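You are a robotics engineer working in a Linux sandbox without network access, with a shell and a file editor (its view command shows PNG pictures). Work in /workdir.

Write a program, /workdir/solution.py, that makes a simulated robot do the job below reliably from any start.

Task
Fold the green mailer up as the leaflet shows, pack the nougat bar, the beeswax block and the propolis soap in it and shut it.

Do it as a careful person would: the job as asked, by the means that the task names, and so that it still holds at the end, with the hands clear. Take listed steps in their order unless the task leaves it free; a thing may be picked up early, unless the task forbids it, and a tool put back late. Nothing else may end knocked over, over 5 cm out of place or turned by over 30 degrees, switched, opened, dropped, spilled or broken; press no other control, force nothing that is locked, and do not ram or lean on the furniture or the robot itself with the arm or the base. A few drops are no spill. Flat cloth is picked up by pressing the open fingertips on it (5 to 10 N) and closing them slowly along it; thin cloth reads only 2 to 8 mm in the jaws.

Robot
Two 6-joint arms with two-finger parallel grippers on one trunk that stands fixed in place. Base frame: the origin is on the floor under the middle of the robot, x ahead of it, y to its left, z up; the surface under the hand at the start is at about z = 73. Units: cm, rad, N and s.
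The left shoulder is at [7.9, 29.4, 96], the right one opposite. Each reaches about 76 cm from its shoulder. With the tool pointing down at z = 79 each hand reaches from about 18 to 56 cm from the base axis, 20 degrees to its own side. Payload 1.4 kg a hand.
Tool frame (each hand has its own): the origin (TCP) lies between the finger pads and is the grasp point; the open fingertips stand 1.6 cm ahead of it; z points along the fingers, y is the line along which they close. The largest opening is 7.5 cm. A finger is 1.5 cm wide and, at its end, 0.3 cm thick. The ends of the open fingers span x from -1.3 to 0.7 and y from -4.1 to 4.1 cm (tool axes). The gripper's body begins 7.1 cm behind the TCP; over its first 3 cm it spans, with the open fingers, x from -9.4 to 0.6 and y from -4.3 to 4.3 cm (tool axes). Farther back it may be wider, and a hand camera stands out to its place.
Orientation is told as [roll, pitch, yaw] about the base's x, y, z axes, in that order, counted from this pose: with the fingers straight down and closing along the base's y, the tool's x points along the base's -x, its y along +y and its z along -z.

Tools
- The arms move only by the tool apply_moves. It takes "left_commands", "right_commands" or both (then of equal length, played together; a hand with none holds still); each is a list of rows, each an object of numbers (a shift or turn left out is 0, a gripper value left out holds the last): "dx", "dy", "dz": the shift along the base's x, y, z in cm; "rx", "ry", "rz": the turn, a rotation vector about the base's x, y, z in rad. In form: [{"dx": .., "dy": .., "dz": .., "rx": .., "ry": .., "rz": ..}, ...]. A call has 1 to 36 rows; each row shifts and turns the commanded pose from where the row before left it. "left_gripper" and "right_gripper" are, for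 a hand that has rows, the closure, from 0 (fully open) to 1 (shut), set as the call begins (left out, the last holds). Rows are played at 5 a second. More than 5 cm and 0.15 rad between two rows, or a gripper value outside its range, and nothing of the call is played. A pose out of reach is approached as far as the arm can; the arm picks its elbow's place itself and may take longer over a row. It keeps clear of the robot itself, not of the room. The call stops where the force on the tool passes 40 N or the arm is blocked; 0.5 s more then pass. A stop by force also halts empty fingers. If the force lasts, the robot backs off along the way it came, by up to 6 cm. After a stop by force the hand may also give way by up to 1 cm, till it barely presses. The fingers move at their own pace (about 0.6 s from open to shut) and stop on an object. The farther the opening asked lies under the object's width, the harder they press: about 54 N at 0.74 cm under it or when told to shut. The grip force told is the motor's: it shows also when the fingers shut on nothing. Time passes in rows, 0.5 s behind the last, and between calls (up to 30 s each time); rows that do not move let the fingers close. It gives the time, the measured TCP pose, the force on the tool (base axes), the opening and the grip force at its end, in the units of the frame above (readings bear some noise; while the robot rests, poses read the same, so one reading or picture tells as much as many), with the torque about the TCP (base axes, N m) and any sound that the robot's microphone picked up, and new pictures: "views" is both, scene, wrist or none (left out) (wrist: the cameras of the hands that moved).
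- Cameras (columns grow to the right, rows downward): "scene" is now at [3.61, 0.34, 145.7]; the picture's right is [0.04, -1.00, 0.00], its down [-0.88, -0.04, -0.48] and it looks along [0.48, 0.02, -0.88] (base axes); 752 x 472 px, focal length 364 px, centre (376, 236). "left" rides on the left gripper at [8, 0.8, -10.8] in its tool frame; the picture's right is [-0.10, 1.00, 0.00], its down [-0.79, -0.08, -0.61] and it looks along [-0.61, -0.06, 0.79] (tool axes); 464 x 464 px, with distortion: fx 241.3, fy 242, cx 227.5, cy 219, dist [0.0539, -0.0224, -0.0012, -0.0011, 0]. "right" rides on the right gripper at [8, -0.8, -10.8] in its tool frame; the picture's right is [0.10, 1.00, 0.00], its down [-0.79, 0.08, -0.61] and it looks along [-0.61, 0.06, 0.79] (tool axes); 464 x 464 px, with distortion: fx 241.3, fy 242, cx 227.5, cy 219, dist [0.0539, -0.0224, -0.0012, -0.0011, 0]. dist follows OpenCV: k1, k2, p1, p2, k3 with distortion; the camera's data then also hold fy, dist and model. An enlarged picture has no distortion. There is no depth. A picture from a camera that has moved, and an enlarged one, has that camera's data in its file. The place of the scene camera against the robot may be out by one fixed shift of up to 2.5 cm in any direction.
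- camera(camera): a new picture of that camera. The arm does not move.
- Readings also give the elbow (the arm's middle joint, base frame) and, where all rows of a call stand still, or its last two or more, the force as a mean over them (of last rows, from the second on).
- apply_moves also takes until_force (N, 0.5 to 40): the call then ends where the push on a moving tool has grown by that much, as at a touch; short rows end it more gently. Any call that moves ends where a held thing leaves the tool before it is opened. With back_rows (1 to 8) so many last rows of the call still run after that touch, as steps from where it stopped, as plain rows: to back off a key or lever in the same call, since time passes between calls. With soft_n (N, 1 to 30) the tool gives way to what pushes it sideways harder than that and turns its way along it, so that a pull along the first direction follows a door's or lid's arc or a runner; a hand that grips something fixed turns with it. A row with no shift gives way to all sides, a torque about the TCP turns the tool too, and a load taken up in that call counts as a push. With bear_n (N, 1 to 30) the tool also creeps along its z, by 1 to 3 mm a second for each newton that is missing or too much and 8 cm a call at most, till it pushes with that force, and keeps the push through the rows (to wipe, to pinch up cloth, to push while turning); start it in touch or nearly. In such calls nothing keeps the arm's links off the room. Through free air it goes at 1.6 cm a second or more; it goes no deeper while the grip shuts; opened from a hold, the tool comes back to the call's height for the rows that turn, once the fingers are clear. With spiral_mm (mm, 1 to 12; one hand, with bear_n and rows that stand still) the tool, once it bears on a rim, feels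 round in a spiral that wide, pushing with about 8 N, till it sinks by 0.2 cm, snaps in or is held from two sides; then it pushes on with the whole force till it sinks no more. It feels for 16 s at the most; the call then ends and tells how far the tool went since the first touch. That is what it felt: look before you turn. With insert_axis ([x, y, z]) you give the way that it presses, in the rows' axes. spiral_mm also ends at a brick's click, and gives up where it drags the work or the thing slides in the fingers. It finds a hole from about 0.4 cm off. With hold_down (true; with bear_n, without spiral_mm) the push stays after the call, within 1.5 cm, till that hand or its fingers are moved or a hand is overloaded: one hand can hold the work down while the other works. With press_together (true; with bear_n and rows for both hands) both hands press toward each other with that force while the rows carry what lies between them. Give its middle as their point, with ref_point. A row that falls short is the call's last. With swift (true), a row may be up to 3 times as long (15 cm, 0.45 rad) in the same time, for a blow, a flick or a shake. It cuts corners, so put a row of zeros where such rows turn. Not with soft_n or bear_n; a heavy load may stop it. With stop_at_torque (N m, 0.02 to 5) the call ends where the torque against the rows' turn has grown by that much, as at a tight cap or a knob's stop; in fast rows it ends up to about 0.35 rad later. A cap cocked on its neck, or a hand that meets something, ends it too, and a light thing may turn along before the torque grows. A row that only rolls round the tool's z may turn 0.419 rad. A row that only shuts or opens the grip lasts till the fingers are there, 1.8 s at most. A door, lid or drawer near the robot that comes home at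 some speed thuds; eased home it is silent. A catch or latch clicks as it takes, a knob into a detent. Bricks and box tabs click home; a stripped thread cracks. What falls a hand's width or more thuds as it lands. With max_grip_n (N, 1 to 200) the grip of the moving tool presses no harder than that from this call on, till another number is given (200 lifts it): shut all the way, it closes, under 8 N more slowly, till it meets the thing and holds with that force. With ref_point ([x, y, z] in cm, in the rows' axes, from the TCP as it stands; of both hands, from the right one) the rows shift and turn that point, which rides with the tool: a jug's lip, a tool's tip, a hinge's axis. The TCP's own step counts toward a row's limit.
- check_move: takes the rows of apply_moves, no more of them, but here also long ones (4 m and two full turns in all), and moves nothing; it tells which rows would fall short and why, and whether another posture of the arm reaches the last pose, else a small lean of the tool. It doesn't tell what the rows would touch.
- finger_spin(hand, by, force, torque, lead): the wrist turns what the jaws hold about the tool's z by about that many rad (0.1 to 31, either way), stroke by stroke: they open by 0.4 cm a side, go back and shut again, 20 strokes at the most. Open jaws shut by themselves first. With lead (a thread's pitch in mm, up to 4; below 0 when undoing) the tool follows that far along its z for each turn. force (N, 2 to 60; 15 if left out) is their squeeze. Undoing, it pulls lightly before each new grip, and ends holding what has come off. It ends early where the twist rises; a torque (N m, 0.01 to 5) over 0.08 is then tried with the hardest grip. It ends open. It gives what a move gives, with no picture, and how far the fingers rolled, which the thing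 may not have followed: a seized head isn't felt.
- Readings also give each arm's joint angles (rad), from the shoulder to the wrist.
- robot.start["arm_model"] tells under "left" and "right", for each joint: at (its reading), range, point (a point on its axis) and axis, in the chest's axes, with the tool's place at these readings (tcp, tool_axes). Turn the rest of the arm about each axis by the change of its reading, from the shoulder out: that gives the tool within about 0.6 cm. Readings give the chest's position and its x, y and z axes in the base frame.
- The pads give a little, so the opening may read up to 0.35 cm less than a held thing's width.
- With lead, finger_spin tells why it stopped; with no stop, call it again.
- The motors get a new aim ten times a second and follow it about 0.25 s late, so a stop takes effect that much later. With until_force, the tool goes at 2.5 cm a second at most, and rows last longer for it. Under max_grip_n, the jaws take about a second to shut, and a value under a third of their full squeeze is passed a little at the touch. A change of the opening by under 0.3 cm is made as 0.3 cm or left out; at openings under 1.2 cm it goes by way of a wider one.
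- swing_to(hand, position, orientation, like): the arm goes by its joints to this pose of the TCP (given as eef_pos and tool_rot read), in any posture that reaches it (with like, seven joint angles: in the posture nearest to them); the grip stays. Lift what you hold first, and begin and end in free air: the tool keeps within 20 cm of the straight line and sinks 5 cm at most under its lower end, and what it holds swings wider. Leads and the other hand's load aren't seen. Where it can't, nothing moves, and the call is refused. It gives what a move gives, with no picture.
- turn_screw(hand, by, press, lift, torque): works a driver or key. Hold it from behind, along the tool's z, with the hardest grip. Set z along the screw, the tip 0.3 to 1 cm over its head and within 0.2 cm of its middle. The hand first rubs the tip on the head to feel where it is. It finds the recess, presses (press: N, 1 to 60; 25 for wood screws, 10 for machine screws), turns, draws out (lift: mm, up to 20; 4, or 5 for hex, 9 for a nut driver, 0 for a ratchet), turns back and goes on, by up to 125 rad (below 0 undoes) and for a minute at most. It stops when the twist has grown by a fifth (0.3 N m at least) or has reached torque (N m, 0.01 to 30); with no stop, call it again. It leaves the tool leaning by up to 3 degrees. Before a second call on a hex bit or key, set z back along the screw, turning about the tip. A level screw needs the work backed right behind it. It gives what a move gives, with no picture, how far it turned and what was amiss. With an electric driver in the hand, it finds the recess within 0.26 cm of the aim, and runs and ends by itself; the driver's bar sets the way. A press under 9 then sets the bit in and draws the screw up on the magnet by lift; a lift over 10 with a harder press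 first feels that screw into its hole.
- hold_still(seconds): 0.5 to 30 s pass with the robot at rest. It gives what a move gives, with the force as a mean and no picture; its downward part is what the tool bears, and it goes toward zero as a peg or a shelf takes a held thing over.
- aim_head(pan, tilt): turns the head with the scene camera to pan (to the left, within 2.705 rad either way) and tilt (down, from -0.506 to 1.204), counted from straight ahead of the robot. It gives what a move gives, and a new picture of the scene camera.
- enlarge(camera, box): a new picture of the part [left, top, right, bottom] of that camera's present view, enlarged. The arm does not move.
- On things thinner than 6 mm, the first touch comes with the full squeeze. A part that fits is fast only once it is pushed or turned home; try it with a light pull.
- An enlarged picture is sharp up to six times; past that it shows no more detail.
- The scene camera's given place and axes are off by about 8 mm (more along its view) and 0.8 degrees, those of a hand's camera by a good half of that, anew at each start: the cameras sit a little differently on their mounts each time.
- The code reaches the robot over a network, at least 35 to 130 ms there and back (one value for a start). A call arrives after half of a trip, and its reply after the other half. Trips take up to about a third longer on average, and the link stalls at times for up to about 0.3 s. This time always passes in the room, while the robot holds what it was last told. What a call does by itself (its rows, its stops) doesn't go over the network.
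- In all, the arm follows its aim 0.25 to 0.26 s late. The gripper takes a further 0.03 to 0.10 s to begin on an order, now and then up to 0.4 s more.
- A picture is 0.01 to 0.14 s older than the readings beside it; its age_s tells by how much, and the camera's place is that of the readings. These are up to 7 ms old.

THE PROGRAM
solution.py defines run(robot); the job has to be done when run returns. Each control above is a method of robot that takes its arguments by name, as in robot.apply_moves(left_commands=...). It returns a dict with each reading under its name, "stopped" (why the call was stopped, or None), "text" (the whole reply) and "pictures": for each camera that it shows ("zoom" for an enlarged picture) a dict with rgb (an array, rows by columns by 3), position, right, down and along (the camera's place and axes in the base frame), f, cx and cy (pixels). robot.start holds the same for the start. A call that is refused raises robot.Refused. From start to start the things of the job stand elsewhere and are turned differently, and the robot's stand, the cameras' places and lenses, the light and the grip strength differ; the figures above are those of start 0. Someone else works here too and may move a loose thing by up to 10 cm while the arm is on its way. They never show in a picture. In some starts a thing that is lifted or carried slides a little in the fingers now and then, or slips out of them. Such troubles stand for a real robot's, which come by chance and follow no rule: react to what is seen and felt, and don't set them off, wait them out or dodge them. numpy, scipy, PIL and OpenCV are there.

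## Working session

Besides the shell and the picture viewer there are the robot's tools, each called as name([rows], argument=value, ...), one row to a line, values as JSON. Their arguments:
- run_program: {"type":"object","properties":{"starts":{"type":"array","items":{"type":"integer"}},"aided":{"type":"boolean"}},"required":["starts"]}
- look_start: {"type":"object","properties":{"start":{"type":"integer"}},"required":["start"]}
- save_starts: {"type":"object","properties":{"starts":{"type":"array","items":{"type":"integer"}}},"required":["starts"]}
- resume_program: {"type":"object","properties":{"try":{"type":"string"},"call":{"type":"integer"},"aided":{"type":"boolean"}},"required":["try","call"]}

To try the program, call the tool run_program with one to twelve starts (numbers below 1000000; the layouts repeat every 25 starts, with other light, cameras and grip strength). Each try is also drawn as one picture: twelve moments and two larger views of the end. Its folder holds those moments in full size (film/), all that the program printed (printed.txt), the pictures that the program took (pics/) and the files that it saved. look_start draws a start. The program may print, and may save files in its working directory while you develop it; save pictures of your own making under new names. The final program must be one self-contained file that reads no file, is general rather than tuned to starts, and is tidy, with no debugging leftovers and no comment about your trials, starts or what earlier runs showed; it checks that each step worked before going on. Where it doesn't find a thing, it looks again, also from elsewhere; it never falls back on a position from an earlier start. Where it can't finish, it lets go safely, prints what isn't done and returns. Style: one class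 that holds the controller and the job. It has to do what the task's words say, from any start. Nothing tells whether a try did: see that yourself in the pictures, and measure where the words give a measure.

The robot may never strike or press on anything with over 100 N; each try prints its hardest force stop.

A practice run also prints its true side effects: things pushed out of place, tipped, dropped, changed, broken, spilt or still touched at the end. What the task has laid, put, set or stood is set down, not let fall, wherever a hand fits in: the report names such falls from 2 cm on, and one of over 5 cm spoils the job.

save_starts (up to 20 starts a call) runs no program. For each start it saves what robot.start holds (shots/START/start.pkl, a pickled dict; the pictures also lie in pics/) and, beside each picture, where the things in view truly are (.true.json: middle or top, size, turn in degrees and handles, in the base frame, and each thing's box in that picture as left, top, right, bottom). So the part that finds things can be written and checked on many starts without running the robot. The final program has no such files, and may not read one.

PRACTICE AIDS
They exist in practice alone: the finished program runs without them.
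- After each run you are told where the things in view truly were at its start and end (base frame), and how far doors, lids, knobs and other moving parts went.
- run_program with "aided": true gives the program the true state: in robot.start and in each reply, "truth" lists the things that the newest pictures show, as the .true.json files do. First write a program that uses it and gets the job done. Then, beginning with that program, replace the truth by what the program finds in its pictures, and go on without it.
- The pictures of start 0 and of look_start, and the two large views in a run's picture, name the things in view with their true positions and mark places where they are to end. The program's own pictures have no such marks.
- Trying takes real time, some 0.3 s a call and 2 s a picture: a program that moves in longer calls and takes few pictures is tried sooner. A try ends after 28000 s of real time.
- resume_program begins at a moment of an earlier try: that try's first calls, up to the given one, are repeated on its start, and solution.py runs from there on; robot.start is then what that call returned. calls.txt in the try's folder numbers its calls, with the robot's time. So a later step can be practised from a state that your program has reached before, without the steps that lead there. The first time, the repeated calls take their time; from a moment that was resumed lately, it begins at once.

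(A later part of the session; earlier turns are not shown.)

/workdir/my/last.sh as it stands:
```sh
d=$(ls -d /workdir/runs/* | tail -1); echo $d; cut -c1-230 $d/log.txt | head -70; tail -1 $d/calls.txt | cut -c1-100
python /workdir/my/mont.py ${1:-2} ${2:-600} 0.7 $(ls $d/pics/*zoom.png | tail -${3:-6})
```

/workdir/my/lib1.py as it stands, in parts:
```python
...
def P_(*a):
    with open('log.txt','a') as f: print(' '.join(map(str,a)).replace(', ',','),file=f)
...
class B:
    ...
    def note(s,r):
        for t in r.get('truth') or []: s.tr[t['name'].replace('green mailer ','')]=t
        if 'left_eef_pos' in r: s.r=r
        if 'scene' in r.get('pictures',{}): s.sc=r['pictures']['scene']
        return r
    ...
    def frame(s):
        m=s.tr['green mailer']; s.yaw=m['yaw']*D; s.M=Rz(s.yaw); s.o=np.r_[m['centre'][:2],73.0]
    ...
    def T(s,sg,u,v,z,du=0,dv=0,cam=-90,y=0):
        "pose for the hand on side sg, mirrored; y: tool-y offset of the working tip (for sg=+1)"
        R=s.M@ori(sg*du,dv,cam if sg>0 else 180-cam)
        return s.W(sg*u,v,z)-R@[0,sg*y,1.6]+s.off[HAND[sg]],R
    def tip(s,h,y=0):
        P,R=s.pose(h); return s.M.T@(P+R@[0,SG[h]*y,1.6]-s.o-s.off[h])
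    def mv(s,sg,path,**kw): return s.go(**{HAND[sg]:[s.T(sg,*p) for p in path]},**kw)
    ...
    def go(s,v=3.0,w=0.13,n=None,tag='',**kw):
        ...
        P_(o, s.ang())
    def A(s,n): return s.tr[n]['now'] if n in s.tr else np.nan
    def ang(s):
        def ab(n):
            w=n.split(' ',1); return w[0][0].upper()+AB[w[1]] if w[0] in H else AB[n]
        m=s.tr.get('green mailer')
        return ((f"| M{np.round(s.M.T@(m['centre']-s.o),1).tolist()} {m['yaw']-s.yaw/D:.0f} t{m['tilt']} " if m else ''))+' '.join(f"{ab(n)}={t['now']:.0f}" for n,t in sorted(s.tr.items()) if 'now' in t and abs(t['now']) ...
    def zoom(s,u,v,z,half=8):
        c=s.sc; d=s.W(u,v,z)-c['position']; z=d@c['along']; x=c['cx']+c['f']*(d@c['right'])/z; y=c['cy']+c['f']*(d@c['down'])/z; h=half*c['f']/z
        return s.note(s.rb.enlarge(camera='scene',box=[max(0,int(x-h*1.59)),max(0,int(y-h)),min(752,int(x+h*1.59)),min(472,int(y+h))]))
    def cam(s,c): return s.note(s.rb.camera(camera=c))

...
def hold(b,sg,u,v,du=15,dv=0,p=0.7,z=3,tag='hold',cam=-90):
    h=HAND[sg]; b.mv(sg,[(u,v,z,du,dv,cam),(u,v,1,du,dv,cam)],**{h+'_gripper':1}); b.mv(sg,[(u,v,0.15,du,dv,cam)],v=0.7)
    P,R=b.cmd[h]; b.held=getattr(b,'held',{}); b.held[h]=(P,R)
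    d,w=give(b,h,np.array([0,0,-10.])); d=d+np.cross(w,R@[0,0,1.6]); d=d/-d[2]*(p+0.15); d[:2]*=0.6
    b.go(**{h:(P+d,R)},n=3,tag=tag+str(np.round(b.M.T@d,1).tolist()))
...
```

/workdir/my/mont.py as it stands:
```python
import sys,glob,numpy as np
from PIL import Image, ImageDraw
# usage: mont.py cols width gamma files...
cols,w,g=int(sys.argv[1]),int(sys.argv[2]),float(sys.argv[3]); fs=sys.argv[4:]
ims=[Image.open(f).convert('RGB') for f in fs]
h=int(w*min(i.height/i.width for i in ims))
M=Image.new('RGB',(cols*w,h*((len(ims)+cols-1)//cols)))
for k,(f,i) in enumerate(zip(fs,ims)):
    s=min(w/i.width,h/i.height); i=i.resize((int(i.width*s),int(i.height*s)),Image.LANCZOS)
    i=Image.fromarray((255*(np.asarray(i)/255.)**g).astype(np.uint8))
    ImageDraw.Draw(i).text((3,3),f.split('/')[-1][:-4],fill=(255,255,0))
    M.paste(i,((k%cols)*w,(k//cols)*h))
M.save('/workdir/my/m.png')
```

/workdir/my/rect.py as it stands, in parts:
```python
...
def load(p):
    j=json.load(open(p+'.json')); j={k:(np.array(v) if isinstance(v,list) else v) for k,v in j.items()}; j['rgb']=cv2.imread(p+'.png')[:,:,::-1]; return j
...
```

resume_program(try="runs/020_start10", call=6, aided=true)

```text
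start 10: the program ran to its end; ended at 42 s after 31 calls; force stops 0; side effects: parcel back is still touched; picture: runs/028_start10/film.png
truly, at the start (base frame, cm): green mailer middle [41.4, -1.3, 73.1], turned -98.0 degrees; nougat bar middle [40.6, 29.1, 73.8], turned -138.0 degrees; green mailer inside top [41.8, -1.3, 73.3], turned -98.0 degrees; beeswax block middle [58.7, 29.0, 73.8], turned -22.0 degrees; propolis soap middle [34.1, -27.5, 73.9], turned 160.0 degrees; green mailer right front ear middle [33.2, -10.2, 73.1], turned to -0.0 degrees (shut 90.0, open 0.0); green mailer front wall middle [34.4, -0.3, 73.1], turned to 0.0 degrees (shut 90.0, open 0.0); green mailer left front ear middle [35.9, 9.6, 73.1], turned to -0.0 degrees (shut 90.0, open 0.0); green mailer left inner wall middle [43.6, 14.7, 73.1], turned to 0.0 degrees (shut 90.0, open 0.0); green mailer left wall top middle [43.2, 12.1, 73.1], turned to -0.0 degrees (shut 90.0, open 0.0); green mailer right outer wall middle [39.9, -11.9, 73.1], turned to -0.0 degrees (shut 90.0, open 0.0); green mailer left outer wall middle [42.9, 9.4, 73.1], turned to -0.0 degrees (shut 90.0, open 0.0); green mailer right wall top middle [39.5, -14.6, 73.1], turned to -0.0 degrees (shut 90.0, open 0.0); green mailer right inner wall middle [39.2, -17.2, 73.1], turned to 0.0 degrees (shut 90.0, open 0.0); green mailer left back ear middle [49.6, 7.7, 73.1], turned to 0.0 degrees (shut 90.0, open 0.0); green mailer right back ear middle [46.9, -12.1, 73.1], turned to 0.0 degrees (shut 90.0, open 0.0)
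truly, at the end (base frame, cm): green mailer middle [37.9, 0.1, 73.2], turned -91.0 degrees; nougat bar middle [40.6, 29.1, 73.8], turned -138.0 degrees; green mailer inside top [38.3, 0.1, 73.3], turned -91.0 degrees; beeswax block middle [58.7, 29.0, 73.8], turned -22.0 degrees; propolis soap middle [34.1, -27.5, 73.9], turned 160.0 degrees; green mailer back wall middle [45.0, 0.0, 73.1], turned to 0.2 degrees (shut 90.0, open 0.0); green mailer front wall middle [30.9, 0.2, 73.2], turned to 0.0 degrees (shut 90.0, open 0.0); green mailer lid middle [51.9, -0.2, 73.2], turned to 0.0 degrees (shut 90.0, open 0.0); green mailer left front ear middle [31.2, 10.1, 73.2], turned to 0.0 degrees (shut 90.0, open 0.0); green mailer right back ear middle [44.7, -10.0, 73.2], turned to 0.1 degrees (shut 90.0, open 0.0); green mailer right lid wing middle [51.8, -9.0, 73.2], turned to 0.0 degrees (shut 90.0, open 0.0); green mailer left outer wall middle [38.1, 10.8, 73.2], turned to 0.0 degrees (shut 90.0, open 0.0); green mailer right outer wall middle [37.8, -10.7, 73.2], turned to 0.0 degrees (shut 90.0, open 0.0); green mailer left back ear middle [45.0, 9.9, 73.2], turned to 0.0 degrees (shut 90.0, open 0.0); green mailer left lid wing middle [52.1, 8.7, 73.2], turned to 0.0 degrees (shut 90.0, open 0.0); green mailer left wall top middle [38.2, 13.6, 73.2], turned to 0.1 degrees (shut 90.0, open 0.0)
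truly, parts that move: green mailer right front ear turns from 90 (shut) to 0 (open) degrees: -0 at the start, -0 to -0 on the way, 0 at the end; green mailer front wall turns from 90 (shut) to 0 (open) degrees: 0 at the start, 0 to 0 on the way, 0 at the end; green mailer left front ear turns from 90 (shut) to 0 (open) degrees: -0 at the start, -0 to -0 on the way, 0 at the end; green mailer left inner wall turns from 90 (shut) to 0 (open) degrees: 0 at the start, 0 to 0 on the way, -0 at the end; green mailer left wall top turns from 90 (shut) to 0 (open) degrees: -0 at the start, -0 to 0.1 on the way, 0.1 at the end; green mailer right outer wall turns from 90 (shut) to 0 (open) degrees: -0 at the start, -0 to -0 on the way, 0 at the end; green mailer left outer wall turns from 90 (shut) to 0 (open) degrees: -0 at the start, -0 to -0 on the way, 0 at the end; green mailer right wall top turns from 90 (shut) to 0 (open) degrees: -0 at the start, -0 to 0.2 on the way, 0.2 at the end
```

```bash
cd /workdir; bash my/last.sh 2 600 4
```

```text
/workdir/runs/028_start10
[14.2] hold[0.4,-0.2,-1.0] r:[1.12,7.27,0.52] e[-0.68,-0.05,1.27] F[4,4,12] w0.0  | M[0.0,0.0,0.2] 0 t0 
front wall (8,-7,0,3.75) 1.7 (0.35,0.15|0.0 B-0)(-0.43,0.16|0.0 B-0)(-1.68,1.68|0.0 B0)(-2.59,2.16|0.0 B0)(-3.46,2.90|0.0 B0) | M[0.0,0.0,0.2] 0 t0 
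front wall (8,-7,0,3.75) 1.7 (0.19,0.15|0.0 B0)(-0.46,0.16|0.0 B0)(-1.51,1.57|0.0 B0)(-2.62,2.10|0.0 B0)(-3.45,2.81|0.0 B0) | M[-0.1,0.1,0.2] 0 t0 
front wall (8,-7,0,3.75) 1.7 (0.47,0.19|0.0 B0)(-0.49,0.21|0.0 B0)(-1.60,1.70|0.0 B0)(-2.64,2.28|0.0 B0)(-3.35,2.89|0.0 B0) | M[-0.1,0.0,0.2] -1 t0 
37 41.5 s apply_moves
```

View /workdir/my/m.png

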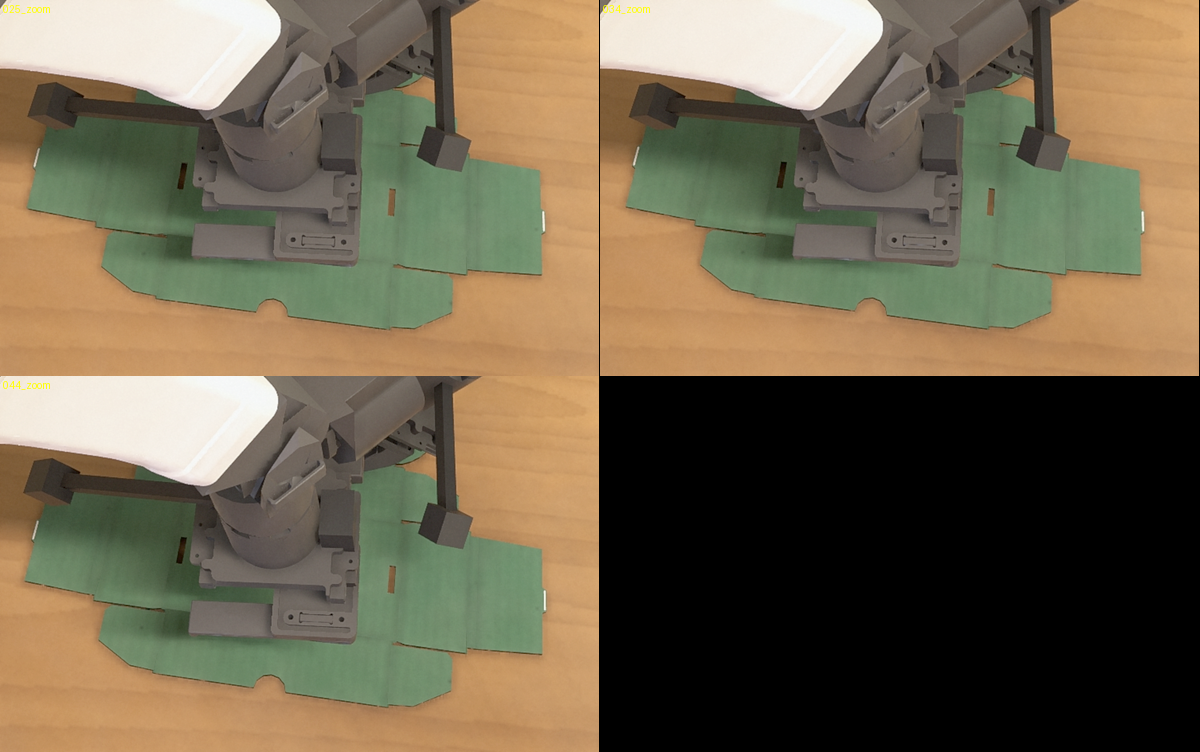

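```bash
cd /workdir; cut -c1-220 runs/020_start10/log.txt | head -40; ls runs/020_start10 runs/020_start10/pics | head -40; cut -c1-200 runs/022*/log.txt | head -40
```

```text
[4.6] press l:[-10.75,-0.04,0.22] e[-0.04,-0.04,0.37] F[-2,-2,5] w0.0 r:[10.73,0.1,0.3] e[0.03,0.09,0.45] F[2,0,9] w0.0  | M[0.0,0.0,0.1] 0 t0 
[8.0] drag l:[-10.1,1.93,0.14] e[0.56,1.82,0.27] F[1,5,7] w0.0 r:[10.94,2.19,0.31] e[0.22,2.06,0.45] F[4,7,13] w0.0  | M[0.4,2.8,0.1] -2 t0 
[9.4] rel l:[-10.88,-0.15,2.84] e[-0.17,-0.15,-0.16] F[0,0,-2] w0.0 r:[10.77,0.23,2.93] e[0.06,0.23,-0.07] F[-1,2,-2] w0.0  | M[0.2,2.3,0.2] -2 t0 
[14.8] hold l:[-10.84,-2.09,-0.0] e[-0.16,-0.07,0.89] F[-7,-1,22] w0.0  | M[0.0,0.0,0.2] 0 t0 
[16.1] pre r:[4.58,-8.31,1.83] e[0.09,0.08,-0.01] F[-1,0,0] w4.0  | M[0.0,0.0,0.2] 0 t0 
[17.4] land r:[4.45,-8.29,0.42] e[-0.05,0.1,0.28] F[2,-2,8] w4.0  | M[0.0,0.0,0.2] 0 t0 
[19.2] push r:[4.65,-8.0,0.28] e[0.14,-1.61,0.15] F[-1,-7,12] w4.0  | M[0.0,0.0,0.2] 0 t0 
[20.8] rise r:[4.81,-7.27,1.41] e[0.3,-1.2,-0.42] F[1,-3,-2] w4.0  | M[0.1,0.2,0.7] 1 t4 F=1 Lbe=3 Lfe=3 Lo=4
[23.3] over r:[4.22,-0.16,2.79] e[-0.27,-0.17,0.03] F[3,-4,2] w4.0  | M[0.2,0.5,0.2] 2 t0 F=1
[24.2] more r:[4.21,0.21,2.64] e[-0.28,-0.15,0.1] F[2,-2,1] w4.0  | M[0.2,0.5,0.2] 2 t0 F=1
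[24.9] more r:[4.36,0.41,2.31] e[-0.14,-0.05,0.17] F[2,-2,0] w4.0  | M[0.2,0.5,0.2] 2 t0 F=1
[26.9] rel r:[4.25,-2.43,7.13] e[-0.24,0.11,-0.21] F[0,1,0] w4.0  | M[0.2,0.5,0.2] 2 t0 F=1
[31.5] pre r:[10.15,14.94,1.97] e[0.06,-0.07,0.12] F[1,1,2] w4.0  | M[0.2,0.5,0.2] 2 t0 F=1
[32.8] land r:[10.11,15.02,0.48] e[0.02,0.01,0.33] F[-1,3,6] w4.0  | M[0.2,0.5,0.2] 2 t0 F=1
[34.5] push r:[9.58,14.85,0.29] e[1.49,-0.15,0.16] F[6,-5,7] w4.0  | M[0.2,0.5,0.2] 2 t0 F=1
[36.1] rise r:[7.9,15.15,1.67] e[0.2,0.14,-0.18] F[1,-1,0] w4.0  | M[0.2,0.5,0.2] 2 t0 F=1
[37.3] wing r:[6.12,15.12,3.23] e[-0.08,0.11,0.15] F[2,-5,1] w4.0  | M[0.2,0.5,0.2] 2 t0 F=1
[38.9] rel r:[11.13,14.98,4.11] e[0.1,-0.02,-0.24] F[-2,6,-1] w4.0  | M[0.2,0.5,0.2] 2 t0 F=1
runs/020_start10:
calls.txt
film
film.png
log.txt
pics
printed.txt
solution.py

runs/020_start10/pics:
000_left.json
000_left.png
000_right.json
000_right.png
000_scene.json
000_scene.png
001_scene.json
001_scene.png
009_zoom.json
009_zoom.png
014_zoom.json
014_zoom.png
020_zoom.json
020_zoom.png
027_zoom.json
027_zoom.png
034_zoom.json
034_zoom.png
right front ear (8,0,-90,-3.75) 1.3 0.9 (-0.03,-0.01)(-1.36,1.49)=1.1>1.1  (-0.03,0.01)(-1.10,1.48)=0.1>0.1  (0.24,-0.02)(-1.41,1.48)=0.3>0.3  
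right back ear (14,0,-90,-3.75) 1.3 0.9 (0.19,0.03)(-0.72,1.25)=13.9>0.0  (-0.01,0.03)(-0.75,1.31)=14.3>0.0  (0.20,0.01)(-0.75,1.38)=15.7>0.0  
right lid wing (8,-18,-90,-3.75) 1.3 0.9 (0.27,0.10)(-1.04,1.20)=0.1>0.1  (0.19,0.10)(-1.23,1.52)=0.0>0.0  (0.18,0.11)(-1.07,1.22)=0.0>0.0  
right outer wall (8,0,-90,-3.75) 1.3 0.9 (-0.47,-0.06)(-0.58,1.29)=4.7>0.1  (-0.39,-0.11)(-0.69,1.21)=5.2>0.2  (-0.27,-0.08)(-0.67,1.37)=5.7>0.0  
left front ear (8,0,-90,-3.75) 1.3 0.4 (0.12,-0.00)(-0.34,1.49)=19.4>3.3  (0.19,0.01)(-0.45,1.48)=22.4>5.5  
left back ear (4,0,-90,-3.75) 1.3 0.9 (-0.28,0.02)(-0.46,1.40)=17.3>1.7  (-0.33,0.05)(-0.61,1.51)=20.7>4.3  
left lid wing (8,-18,-90,-3.75) 1.3 0.9 (0.13,0.05)(-0.69,1.23)=0.0>0.0  (0.18,0.09)(-0.47,1.15)=13.0>0.0  (0.31,0.08)(-0.71,1.26)=0.0>0.0  
left outer wall (8,0,-90,-3.75) 1.3 0.9 (0.14,-0.07)(-0.35,1.44)=4.6>0.1  (-0.24,0.01)(-0.40,1.63)=5.7>-0.0  (-0.15,-0.05)(-0.33,1.47)=5.4>-0.0  
front wall (0,-8,0,3.75) 1.3 0.9 (0.57,0.08)(0.02,1.20)=0.0>0.0  (0.54,0.06)(0.13,1.28)=0.0>0.0  (0.59,0.07)(0.30,1.21)=0.0>0.0  
```

```bash
cd /workdir; python - <<'E'
s=open('my/lib1.py').read()
s=s.replace("""        for t in r.get('truth') or []: s.tr""","""        if r.get('truth'): s.fresh={t['name'].replace('green mailer ','') for t in r['truth']}
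        for t in r.get('truth') or []: s.tr""")
s=s.replace("return s.tr[n]['now'] if n in s.tr else np.nan","return s.tr[n]['now'] if n in s.fresh else np.nan")
open('my/lib1.py','w').write(s)
E
cat > my/e.py <<'E'
def run(robot):
    b=B(robot)
    def trial(sg,name,E,nn,o,over,top=1.2,pz=-0.15,**kw):
        b.frame(); h=HAND[sg]; E=np.array(E,float); nn=np.array(nn,float)
        def p(d,z): return (*(E+nn*d),z,*o)
        def m(): q=b.tip(h,o[3])*[sg,1,1]; return f'({(q[:2]-E)@nn:.2f},{q[2]:.2f}|{b.A(name):.1f})'
        b.mv(sg,[p(0.6,2.0),p(0.6,1.0)],**{h+'_gripper':0}); b.mv(sg,[p(0.6,pz)],v=0.7); L=m()
        b.mv(sg,[p(-over,pz)],v=0.5); L+=m()
        b.mv(sg,[p(-over,top)],**kw); L+=m()
        a=b.A(name); b.mv(sg,[p(0.3,top),p(1.2,top+0.3)],v=1.5); P_(o[:3],over,kw,L,f'{b.A(name):.1f}',b.ang()[:22]); return b.A(name)>5
    b.go(left=b.T(-1,8,2,7,30),right=b.T(1,8,-6,7,10))
    hold(b,-1,0,2.5,30,0,p=1.0); b.mv(1,[(4,-10,4,0,-5,0,3.75)]); b.cam('scene')
    for kw in (dict(v=0.45),dict(n=1,top=1.4)):
      for o in ((10,-4,20),(10,-10,20),(-10,-8,-15),(0,-8,0),(0,-3,55),(10,4,20),(20,-6,30),(-20,-14,0),(10,-18,20)):
        for over in (1.5,2.4):
            if trial(1,'front wall',(4,-9.45),(0,-1),(*o,3.75),over,**kw): return
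E
cat my/lib1.py my/steps.py my/e.py > solution.py
```

```text
(no output)
```

resume_program(try="runs/020_start10", call=6, aided=true)

```text
start 10: the program crashed; ended at 51 s after 35 calls; force stops 0; side effects: parcel is still touched; parcel front is still touched; picture: runs/029_start10/film.png
truly, at the start (base frame, cm): green mailer middle [41.4, -1.3, 73.1], turned -98.0 degrees; nougat bar middle [40.6, 29.1, 73.8], turned -138.0 degrees; green mailer inside top [41.8, -1.3, 73.3], turned -98.0 degrees; beeswax block middle [58.7, 29.0, 73.8], turned -22.0 degrees; propolis soap middle [34.1, -27.5, 73.9], turned 160.0 degrees; green mailer right front ear middle [33.2, -10.2, 73.1], turned to -0.0 degrees (shut 90.0, open 0.0); green mailer front wall middle [34.4, -0.3, 73.1], turned to 0.0 degrees (shut 90.0, open 0.0); green mailer left front ear middle [35.9, 9.6, 73.1], turned to -0.0 degrees (shut 90.0, open 0.0); green mailer left inner wall middle [43.6, 14.7, 73.1], turned to 0.0 degrees (shut 90.0, open 0.0); green mailer left wall top middle [43.2, 12.1, 73.1], turned to -0.0 degrees (shut 90.0, open 0.0); green mailer right outer wall middle [39.9, -11.9, 73.1], turned to -0.0 degrees (shut 90.0, open 0.0); green mailer left outer wall middle [42.9, 9.4, 73.1], turned to -0.0 degrees (shut 90.0, open 0.0); green mailer right wall top middle [39.5, -14.6, 73.1], turned to -0.0 degrees (shut 90.0, open 0.0); green mailer right inner wall middle [39.2, -17.2, 73.1], turned to 0.0 degrees (shut 90.0, open 0.0); green mailer left back ear middle [49.6, 7.7, 73.1], turned to 0.0 degrees (shut 90.0, open 0.0); green mailer right back ear middle [46.9, -12.1, 73.1], turned to 0.0 degrees (shut 90.0, open 0.0)
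truly, at the end (base frame, cm): green mailer middle [39.0, -0.7, 73.2], turned -83.0 degrees; nougat bar middle [40.6, 29.1, 73.8], turned -138.0 degrees; green mailer inside top [39.4, -0.7, 73.3], turned -83.0 degrees; beeswax block middle [58.7, 29.0, 73.8], turned -22.0 degrees; green mailer back wall middle [46.0, 0.2, 73.2], turned to 0.3 degrees (shut 90.0, open 0.0); green mailer front wall middle [32.0, -1.5, 73.1], turned to -0.0 degrees (shut 90.0, open 0.0); green mailer right front ear middle [33.3, -11.4, 73.2], turned to 0.0 degrees (shut 90.0, open 0.0); green mailer right outer wall middle [40.3, -11.4, 73.2], turned to 0.1 degrees (shut 90.0, open 0.0); green mailer left outer wall middle [37.7, 10.0, 73.2], turned to 0.1 degrees (shut 90.0, open 0.0); green mailer right wall top middle [40.6, -14.1, 73.2], turned to 0.2 degrees (shut 90.0, open 0.0); green mailer lid middle [52.8, 1.0, 73.2], turned to 0.0 degrees (shut 90.0, open 0.0); green mailer right back ear middle [47.0, -9.8, 73.2], turned to 0.0 degrees (shut 90.0, open 0.0); green mailer left wall top middle [37.3, 12.7, 73.2], turned to 0.1 degrees (shut 90.0, open 0.0); green mailer right inner wall middle [40.9, -16.7, 73.2], turned to -0.0 degrees (shut 90.0, open 0.0); green mailer left front ear middle [30.9, 8.4, 73.2], turned to 0.0 degrees (shut 90.0, open 0.0); green mailer right lid wing middle [53.9, -7.8, 73.2], turned to 0.0 degrees (shut 90.0, open 0.0)
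truly, parts that move: green mailer right front ear turns from 90 (shut) to 0 (open) degrees: -0 at the start, -0 to -0 on the way, 0 at the end; green mailer front wall turns from 90 (shut) to 0 (open) degrees: 0 at the start, 0 to 8.3 on the way, -0 at the end; green mailer left front ear turns from 90 (shut) to 0 (open) degrees: -0 at the start, -0 to -0 on the way, 0 at the end; green mailer left inner wall turns from 90 (shut) to 0 (open) degrees: 0 at the start, 0 to 0 on the way, -0 at the end; green mailer left wall top turns from 90 (shut) to 0 (open) degrees: -0 at the start, -0 to 0.1 on the way, 0.1 at the end; green mailer right outer wall turns from 90 (shut) to 0 (open) degrees: -0 at the start, -0 to 0.2 on the way, 0.1 at the end; green mailer left outer wall turns from 90 (shut) to 0 (open) degrees: -0 at the start, -0 to 0.1 on the way, 0.1 at the end; green mailer right wall top turns from 90 (shut) to 0 (open) degrees: -0 at the start, -0 to 0.2 on the way, 0.2 at the end
Traceback (most recent call last):
  File "solution.py", line 165, in run
    if trial(1,'front wall',(4,-9.45),(0,-1),(*o,3.75),over,**kw): return
       ~~~~~^^^^^^^^^^^^^^^^^^^^^^^^^^^^^^^^^^^^^^^^^^^^^^^^^^^^^
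  File "solution.py", line 157, in trial
    b.mv(sg,[p(-over,pz)],v=0.5); L+=m()
    ~~~~^^^^^^^^^^^^^^^^^^^^^^^^
  File "solution.py", line 40, in mv
    def mv(s,sg,path,**kw): return s.go(**{HAND[sg]:[s.T(sg,*p) for p in path]},**kw)
                                   ~~~~^^^^^^^^^^^^^^^^^^^^^^^^^^^^^^^^^^^^^^^^^^^^^^
  File "solution.py", line 72, in go
    if s.nshort>2: raise RuntimeError('reach')
                   ^^^^^^^^^^^^^^^^^^^^^^^^^^^
RuntimeError: reach
```

```bash
cd /workdir; bash my/last.sh 2 600 4 2>/dev/null
```

```text
/workdir/runs/029_start10
[14.1] hold[-0.5,-0.2,-1.2] l:[0.2,2.48,0.06] e[0.66,0.2,1.02] F[-4,1,10] w0.0  | M[0.0,0.0,0.1] 0 t0 
(10,-4,20) 1.5 {'v': 0.45} (0.75,0.21|0.0)(0.29,0.26|-0.0)(-0.88,1.27|1.0) 1.0 | M[0.2,0.2,0.1] 1 t
(10,-4,20) 2.4 {'v': 0.45} (0.80,0.16|1.0)(0.16,0.23|0.9)(-0.47,1.18|8.3) 0.3 | M[0.2,0.5,0.1] 3 t
(10,-10,20) 1.5 {'v': 0.45} (0.83,0.12|0.3)(0.61,0.16|0.3)(-0.88,1.35|0.7) 0.7 | M[0.0,0.1,0.1] 0 t
(10,-10,20) 2.4 {'v': 0.45} (0.77,0.15|0.7)(0.50,0.15|0.7)(-1.22,1.20|0.5) 0.5 | M[0.2,0.4,0.1] 3 t
[46.0]  r:[4.75,-6.42,0.79] e[0.0,0.0,0.0] F[0,-3,2] w7.5  <right hand out of reach,approached as far as the arm can=row 3 (row 3: the arm would meet the other arm; short by 0.4 cm and 0.0 rad)> | M[0.0,0.0,0.1] 0 t0 
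[46.8]  r:[4.75,-6.41,0.79] e[0.0,0.0,0.0] F[2,-3,2] w7.5  <right hand out of reach,approached as far as the arm can=row 1 (row 1: the arm would meet the other arm; short by 0.4 cm and 0.0 rad)> | M[0.0,0.0,0.1] 0 t0 
(-10,-8,-15) 1.5 {'v': 0.45} (0.70,0.22|0.5)(0.54,0.22|0.5)(0.53,0.22|0.5) 1.3 | M[0.0,0.0,0.1] 0 t
[50.9]  r:[4.93,-6.01,0.97] e[0.0,0.0,0.0] F[-2,-4,15] w7.5  <right hand out of reach,approached as far as the arm can=row 3 (row 3: the arm would meet the other arm; short by 0.5 cm and 0.0 rad)> | M[0.0,0.0,0.2] 0 t0 
41 50.9 s apply_moves
```

```bash
cd /workdir
cat > my/e.py <<'E'
import pickle
def run(robot):
    b=B(robot); out=[]
    for sg in (1,-1):
        h=HAND[sg]; b.go(**{HAND[-sg]:b.T(-sg,28,-4,18)})
        for p in [(10,0,12,0,0,-90),(16,0,3,8,0,-90),(16,0,4,55,0,-90),(2,2,3,30,0,-90),(6,10,3,55,0,-90),(4,10,3,8,-20,-90),(4,0,6,0,-20,-90),(4,0,10,0,0,-45),(4,-7,3,0,-8,0),(4,-7,3,10,-4,20),(4,-2,4,0,-25,0),(10,-4,4,22,0,0),(10,6,4,45,0,0),(10,6,6,10,0,-130),(10,0,12,0,0,-90)]:
            P,R=b.T(sg,*p); b.go(**{h:[(b.cmd[h][0]+[0,0,2],b.cmd[h][1]),(P+[0,0,2],R),(P,R)]},v=4,w=0.145); b.nshort=0
            r=b.cam(h); out.append(dict(h=h,p=p,pic=r['pictures'][h],truth=r['truth'],**{k:b.r[h+'_'+k] for k in('eef_pos','tool_rot','joint angles','contact_force','width')}))
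    b.go(left=b.T(-1,36,-8,22),right=b.T(1,36,-8,22)); b.cam('scene'); r=b.zoom(0,6,0,20)
    pickle.dump(dict(out=out,zoom=r['pictures']['zoom'],truth=r['truth'],am=robot.start['arm_model']),open('cal.pkl','wb'))
E
cat my/lib1.py my/steps.py my/e.py > solution.py; python -c "
import pickle;s=pickle.load(open('shots/10/start.pkl','rb'));print({k:(v if k!='rgb' else v.shape) for k,v in s['pictures']['left'].items()}); print(s['arm_model']['right'])"; head -c 900 shots/10/pics/000_left.true.json
```

```text
{'position': array([ 25.66,  21.47, 108.72]), 'right': array([0.1002, 0.9949, 0.0023]), 'down': array([ 0.7861, -0.0806,  0.6128]), 'along': array([ 0.6099, -0.0596, -0.7902]), 'f': 241.3, 'cx': 227.5, 'cy': 219.0, 'fy': 242.0, 'dist': array([ 0.0539, -0.0224, -0.0012, -0.0011,  0.    ]), 'model': 'radial', 'age_s': 0.045, 'rgb': (464, 464, 3)}
{'at': [0.75259, 0.26442, 0.0, 1.51215, 1.36066, 1.57289, 0.74962], 'range': [[-2.58309, 3.01942], [-1.53589, 2.05949], [0.0, 0.0], [0.03491, 3.05433], [-1.53589, 1.53589], [0.03491, 3.10669], [-2.05949, 2.05949]], 'point': [[6.0, -30.0, -4.09], [7.46, -28.63, 0.0], [7.46, -28.63, 0.0], [12.49, -23.92, 25.48], [30.89, -6.68, 26.35], [33.8, -3.96, 18.97], [30.94, -6.66, 15.42]], 'axis': [[0.0, 0.0, 1.0], [-0.6835, 0.7299, 0.0], [0.0, 0.0, 0.0], [-0.6835, 0.7299, 0.0], [-0.6835, 0.7299, 0.0], [-0.7299, -0.6835, -0.0045], [0.0048, 0.0015, -1.0]], 'slides': [False, False, False, False, False, False, False], 'tcp': [26.6, -6.65, 2.3], 'tool_axes': [[-1.0, -0.0029, -0.0048], [-0.003, 1.0, 0.0015], [0.0048, 0.0015, -1.0]]}
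{"time_s": 0.0, "things": [{"name": "green mailer", "centre": [41.4, -1.3, 73.1], "size": [16.6, 9.3, 0.3], "yaw": -98.0, "tilt": 0, "foot_top_z": [73.0, 73.3], "box": [18, 127, 149, 193]}, {"name": "nougat bar", "centre": [40.6, 29.1, 73.8], "size": [9.5, 2.7, 1.7], "yaw": -138.0, "tilt": 0, "foot_top_z": [73.0, 74.7], "box": [260, 118, 313, 177]}, {"name": "green mailer inside", "top": [41.8, -1.3, 73.3], "size": [12.2, 6.6], "yaw": -98.0}, {"name": "beeswax block", "centre": [58.7, 29.0, 73.8], "size": [5.6, 3.4, 1.7], "yaw": -22.0, "tilt": 0, "foot_top_z": [73.0, 74.7], "box": [264, 224, 292, 252]}, {"name": "propolis soap", "centre": [34.1, -27.5, 73.9], "size": [5.4, 3.6, 1.8], "yaw": 160.0, "tilt": 0, "foot_top_z": [73.0, 74.8]}, {"name": "green mailer right front ear", "centre": [33.2, -10.2, 73.1], "handles": [[33.4, -11.7, 73.1]], "moves": "turns", "axis": [-0.99, 0.14, 0.0], "
```

resume_program(try="runs/020_start10", call=6, aided=true)

```text
start 10: the program ran to its end; ended at 79 s after 66 calls; force stops 0; side effects: none; picture: runs/030_start10/film.png
truly, at the start (base frame, cm): green mailer middle [41.4, -1.3, 73.1], turned -98.0 degrees; nougat bar middle [40.6, 29.1, 73.8], turned -138.0 degrees; green mailer inside top [41.8, -1.3, 73.3], turned -98.0 degrees; beeswax block middle [58.7, 29.0, 73.8], turned -22.0 degrees; propolis soap middle [34.1, -27.5, 73.9], turned 160.0 degrees; green mailer right front ear middle [33.2, -10.2, 73.1], turned to -0.0 degrees (shut 90.0, open 0.0); green mailer front wall middle [34.4, -0.3, 73.1], turned to 0.0 degrees (shut 90.0, open 0.0); green mailer left front ear middle [35.9, 9.6, 73.1], turned to -0.0 degrees (shut 90.0, open 0.0); green mailer left inner wall middle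 [43.6, 14.7, 73.1], turned to 0.0 degrees (shut 90.0, open 0.0); green mailer left wall top middle [43.2, 12.1, 73.1], turned to -0.0 degrees (shut 90.0, open 0.0); green mailer right outer wall middle [39.9, -11.9, 73.1], turned to -0.0 degrees (shut 90.0, open 0.0); green mailer left outer wall middle [42.9, 9.4, 73.1], turned to -0.0 degrees (shut 90.0, open 0.0); green mailer right wall top middle [39.5, -14.6, 73.1], turned to -0.0 degrees (shut 90.0, open 0.0); green mailer right inner wall middle [39.2, -17.2, 73.1], turned to 0.0 degrees (shut 90.0, open 0.0); green mailer left back ear middle [49.6, 7.7, 73.1], turned to 0.0 degrees (shut 90.0, open 0.0); green mailer right back ear middle [46.9, -12.1, 73.1], turned to 0.0 degrees (shut 90.0, open 0.0)
truly, at the end (base frame, cm): green mailer middle [37.8, -0.1, 73.2], turned -90.0 degrees; nougat bar middle [40.6, 29.1, 73.8], turned -138.0 degrees; green mailer inside top [38.2, -0.1, 73.3], turned -90.0 degrees; beeswax block middle [58.7, 29.0, 73.8], turned -22.0 degrees; propolis soap middle [34.1, -27.5, 73.9], turned 160.0 degrees; green mailer right inner wall middle [37.8, -16.3, 73.2], turned to -0.0 degrees (shut 90.0, open 0.0); green mailer left inner wall middle [37.8, 16.0, 73.2], turned to -0.0 degrees (shut 90.0, open 0.0); green mailer right wall top middle [37.8, -13.6, 73.2], turned to 0.2 degrees (shut 90.0, open 0.0); green mailer left wall top middle [37.8, 13.3, 73.2], turned to 0.1 degrees (shut 90.0, open 0.0); green mailer right front ear middle [30.9, -10.1, 73.2], turned to 0.0 degrees (shut 90.0, open 0.0); green mailer left front ear middle [30.9, 9.8, 73.2], turned to 0.0 degrees (shut 90.0, open 0.0); green mailer right outer wall middle [37.8, -10.9, 73.2], turned to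 0.0 degrees (shut 90.0, open 0.0); green mailer left outer wall middle [37.8, 10.6, 73.1], turned to -0.0 degrees (shut 90.0, open 0.0); green mailer right back ear middle [44.7, -10.1, 73.2], turned to 0.0 degrees (shut 90.0, open 0.0); green mailer left back ear middle [44.7, 9.8, 73.2], turned to 0.0 degrees (shut 90.0, open 0.0); green mailer right lid wing middle [51.8, -9.0, 73.2], turned to 0.0 degrees (shut 90.0, open 0.0)
truly, parts that move: green mailer right front ear turns from 90 (shut) to 0 (open) degrees: -0 at the start, -0 to -0 on the way, 0 at the end; green mailer front wall turns from 90 (shut) to 0 (open) degrees: 0 at the start, 0 to 0 on the way, 0 at the end; green mailer left front ear turns from 90 (shut) to 0 (open) degrees: -0 at the start, -0 to -0 on the way, 0 at the end; green mailer left inner wall turns from 90 (shut) to 0 (open) degrees: 0 at the start, 0 to 0 on the way, -0 at the end; green mailer left wall top turns from 90 (shut) to 0 (open) degrees: -0 at the start, -0 to 0.1 on the way, 0.1 at the end; green mailer right outer wall turns from 90 (shut) to 0 (open) degrees: -0 at the start, -0 to -0 on the way, 0 at the end; green mailer left outer wall turns from 90 (shut) to 0 (open) degrees: -0 at the start, -0 to -0 on the way, -0 at the end; green mailer right wall top turns from 90 (shut) to 0 (open) degrees: -0 at the start, -0 to 0.2 on the way, 0.2 at the end
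```

```bash
cd /workdir; cat > my/geo.py <<'E'
import numpy as np, cv2
from scipy.spatial.transform import Rotation as Rot
def ex(v): return Rot.from_rotvec(v).as_matrix()
def mirror(p): return p+[(-x,y) for x,y in p[::-1]]
# flat outline, right half, from the notch round to the middle of the flap
HALF=[(0,-8.35),(.55,-8.5),(.95,-8.9),(1.1,-9.45),(8,-9.45),(8,-9.3),(9.8,-9.2),(12.3,-7.7),(12.3,-5.25),(11.95,-4.9),(8.3,-4.9),(8.3,-4.7),(13.12,-4.8),(13.12,-4.4),(13.82,-4.4),(18.45,-4.1),
(18.45,4.1),(13.82,4.4),(13.12,4.4),(13.12,4.8),(8.3,4.7),(8.3,4.9),(11.95,4.9),(12.3,5.25),(12.3,7.7),(9.8,9.2),(8,9.3),(8,9.45),(7.3,9.45),(7.3,9.65),(7.8,9.72),(8.4,10.05),(9.2,10.7),(10.2,11.95),(11.16,13.65),(11.16,16.6),(7.3,17.95),(7.3,18.42),(6.8,18.42),(6.8,20.4),(6.55,21.4),(6,22.1),(5.3,22.5),(4.5,22.65),(0,22.65)]
OUT=np.array(HALF+[(-x,y) for x,y in HALF[-2:0:-1]])
def project(c,X,dp=np.zeros(6)):
    A=ex(dp[3:])@np.array([c['right'],c['down'],c['along']]).T
    q=(X-c['position']-dp[:3])@A; xy=q[:,:2]/q[:,2:]
    if 'dist' in c:
        k=c['dist']; r2=(xy**2).sum(1,keepdims=True); x,y=xy[:,:1],xy[:,1:]
        xy=xy*(1+k[0]*r2+k[1]*r2**2)+np.c_[2*k[2]*x*y+k[3]*(r2+2*x*x),k[2]*(r2+2*y*y)+2*k[3]*x*y]
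    return xy*[c['f'],c.get('fy',c['f'])]+[c['cx'],c['cy']],q[:,2]
E
cat > my/v1.py <<'E'
import pickle,sys,numpy as np,cv2
sys.path.insert(0,'my'); from geo import *
d=pickle.load(open(sys.argv[1],'rb')); ims=[]
m=[t for t in d['truth'] if t['name']=='green mailer'][0]; M=ex([0,0,np.radians(m['yaw'])])
X=np.concatenate([np.linspace(a,b,8) for a,b in zip(OUT,np.roll(OUT,-1,0))]); X=np.c_[X,0*X[:,0]]@M.T+[*m['centre'][:2],73.2]
for o in d['out'][:15]:
    im=o['pic']['rgb'][...,::-1].copy(); p,z=project(o['pic'],X)
    for x,y in p[z>1]:
        if abs(x)<900 and abs(y)<900: cv2.circle(im,(int(x),int(y)),1,(0,0,255),-1)
    cv2.putText(im,str(o['p']),(5,20),0,.6,(0,255,255),2); ims.append(cv2.resize(im,(360,360),interpolation=cv2.INTER_AREA))
cv2.imwrite('my/m.png',np.vstack([np.hstack(ims[i:i+5]) for i in (0,5,10)]))
E
python my/v1.py runs/030_start10/cal.pkl; cut -c1-200 runs/030_start10/log.txt
```

```text
cut: runs/030_start10/log.txt: No such file or directory
```

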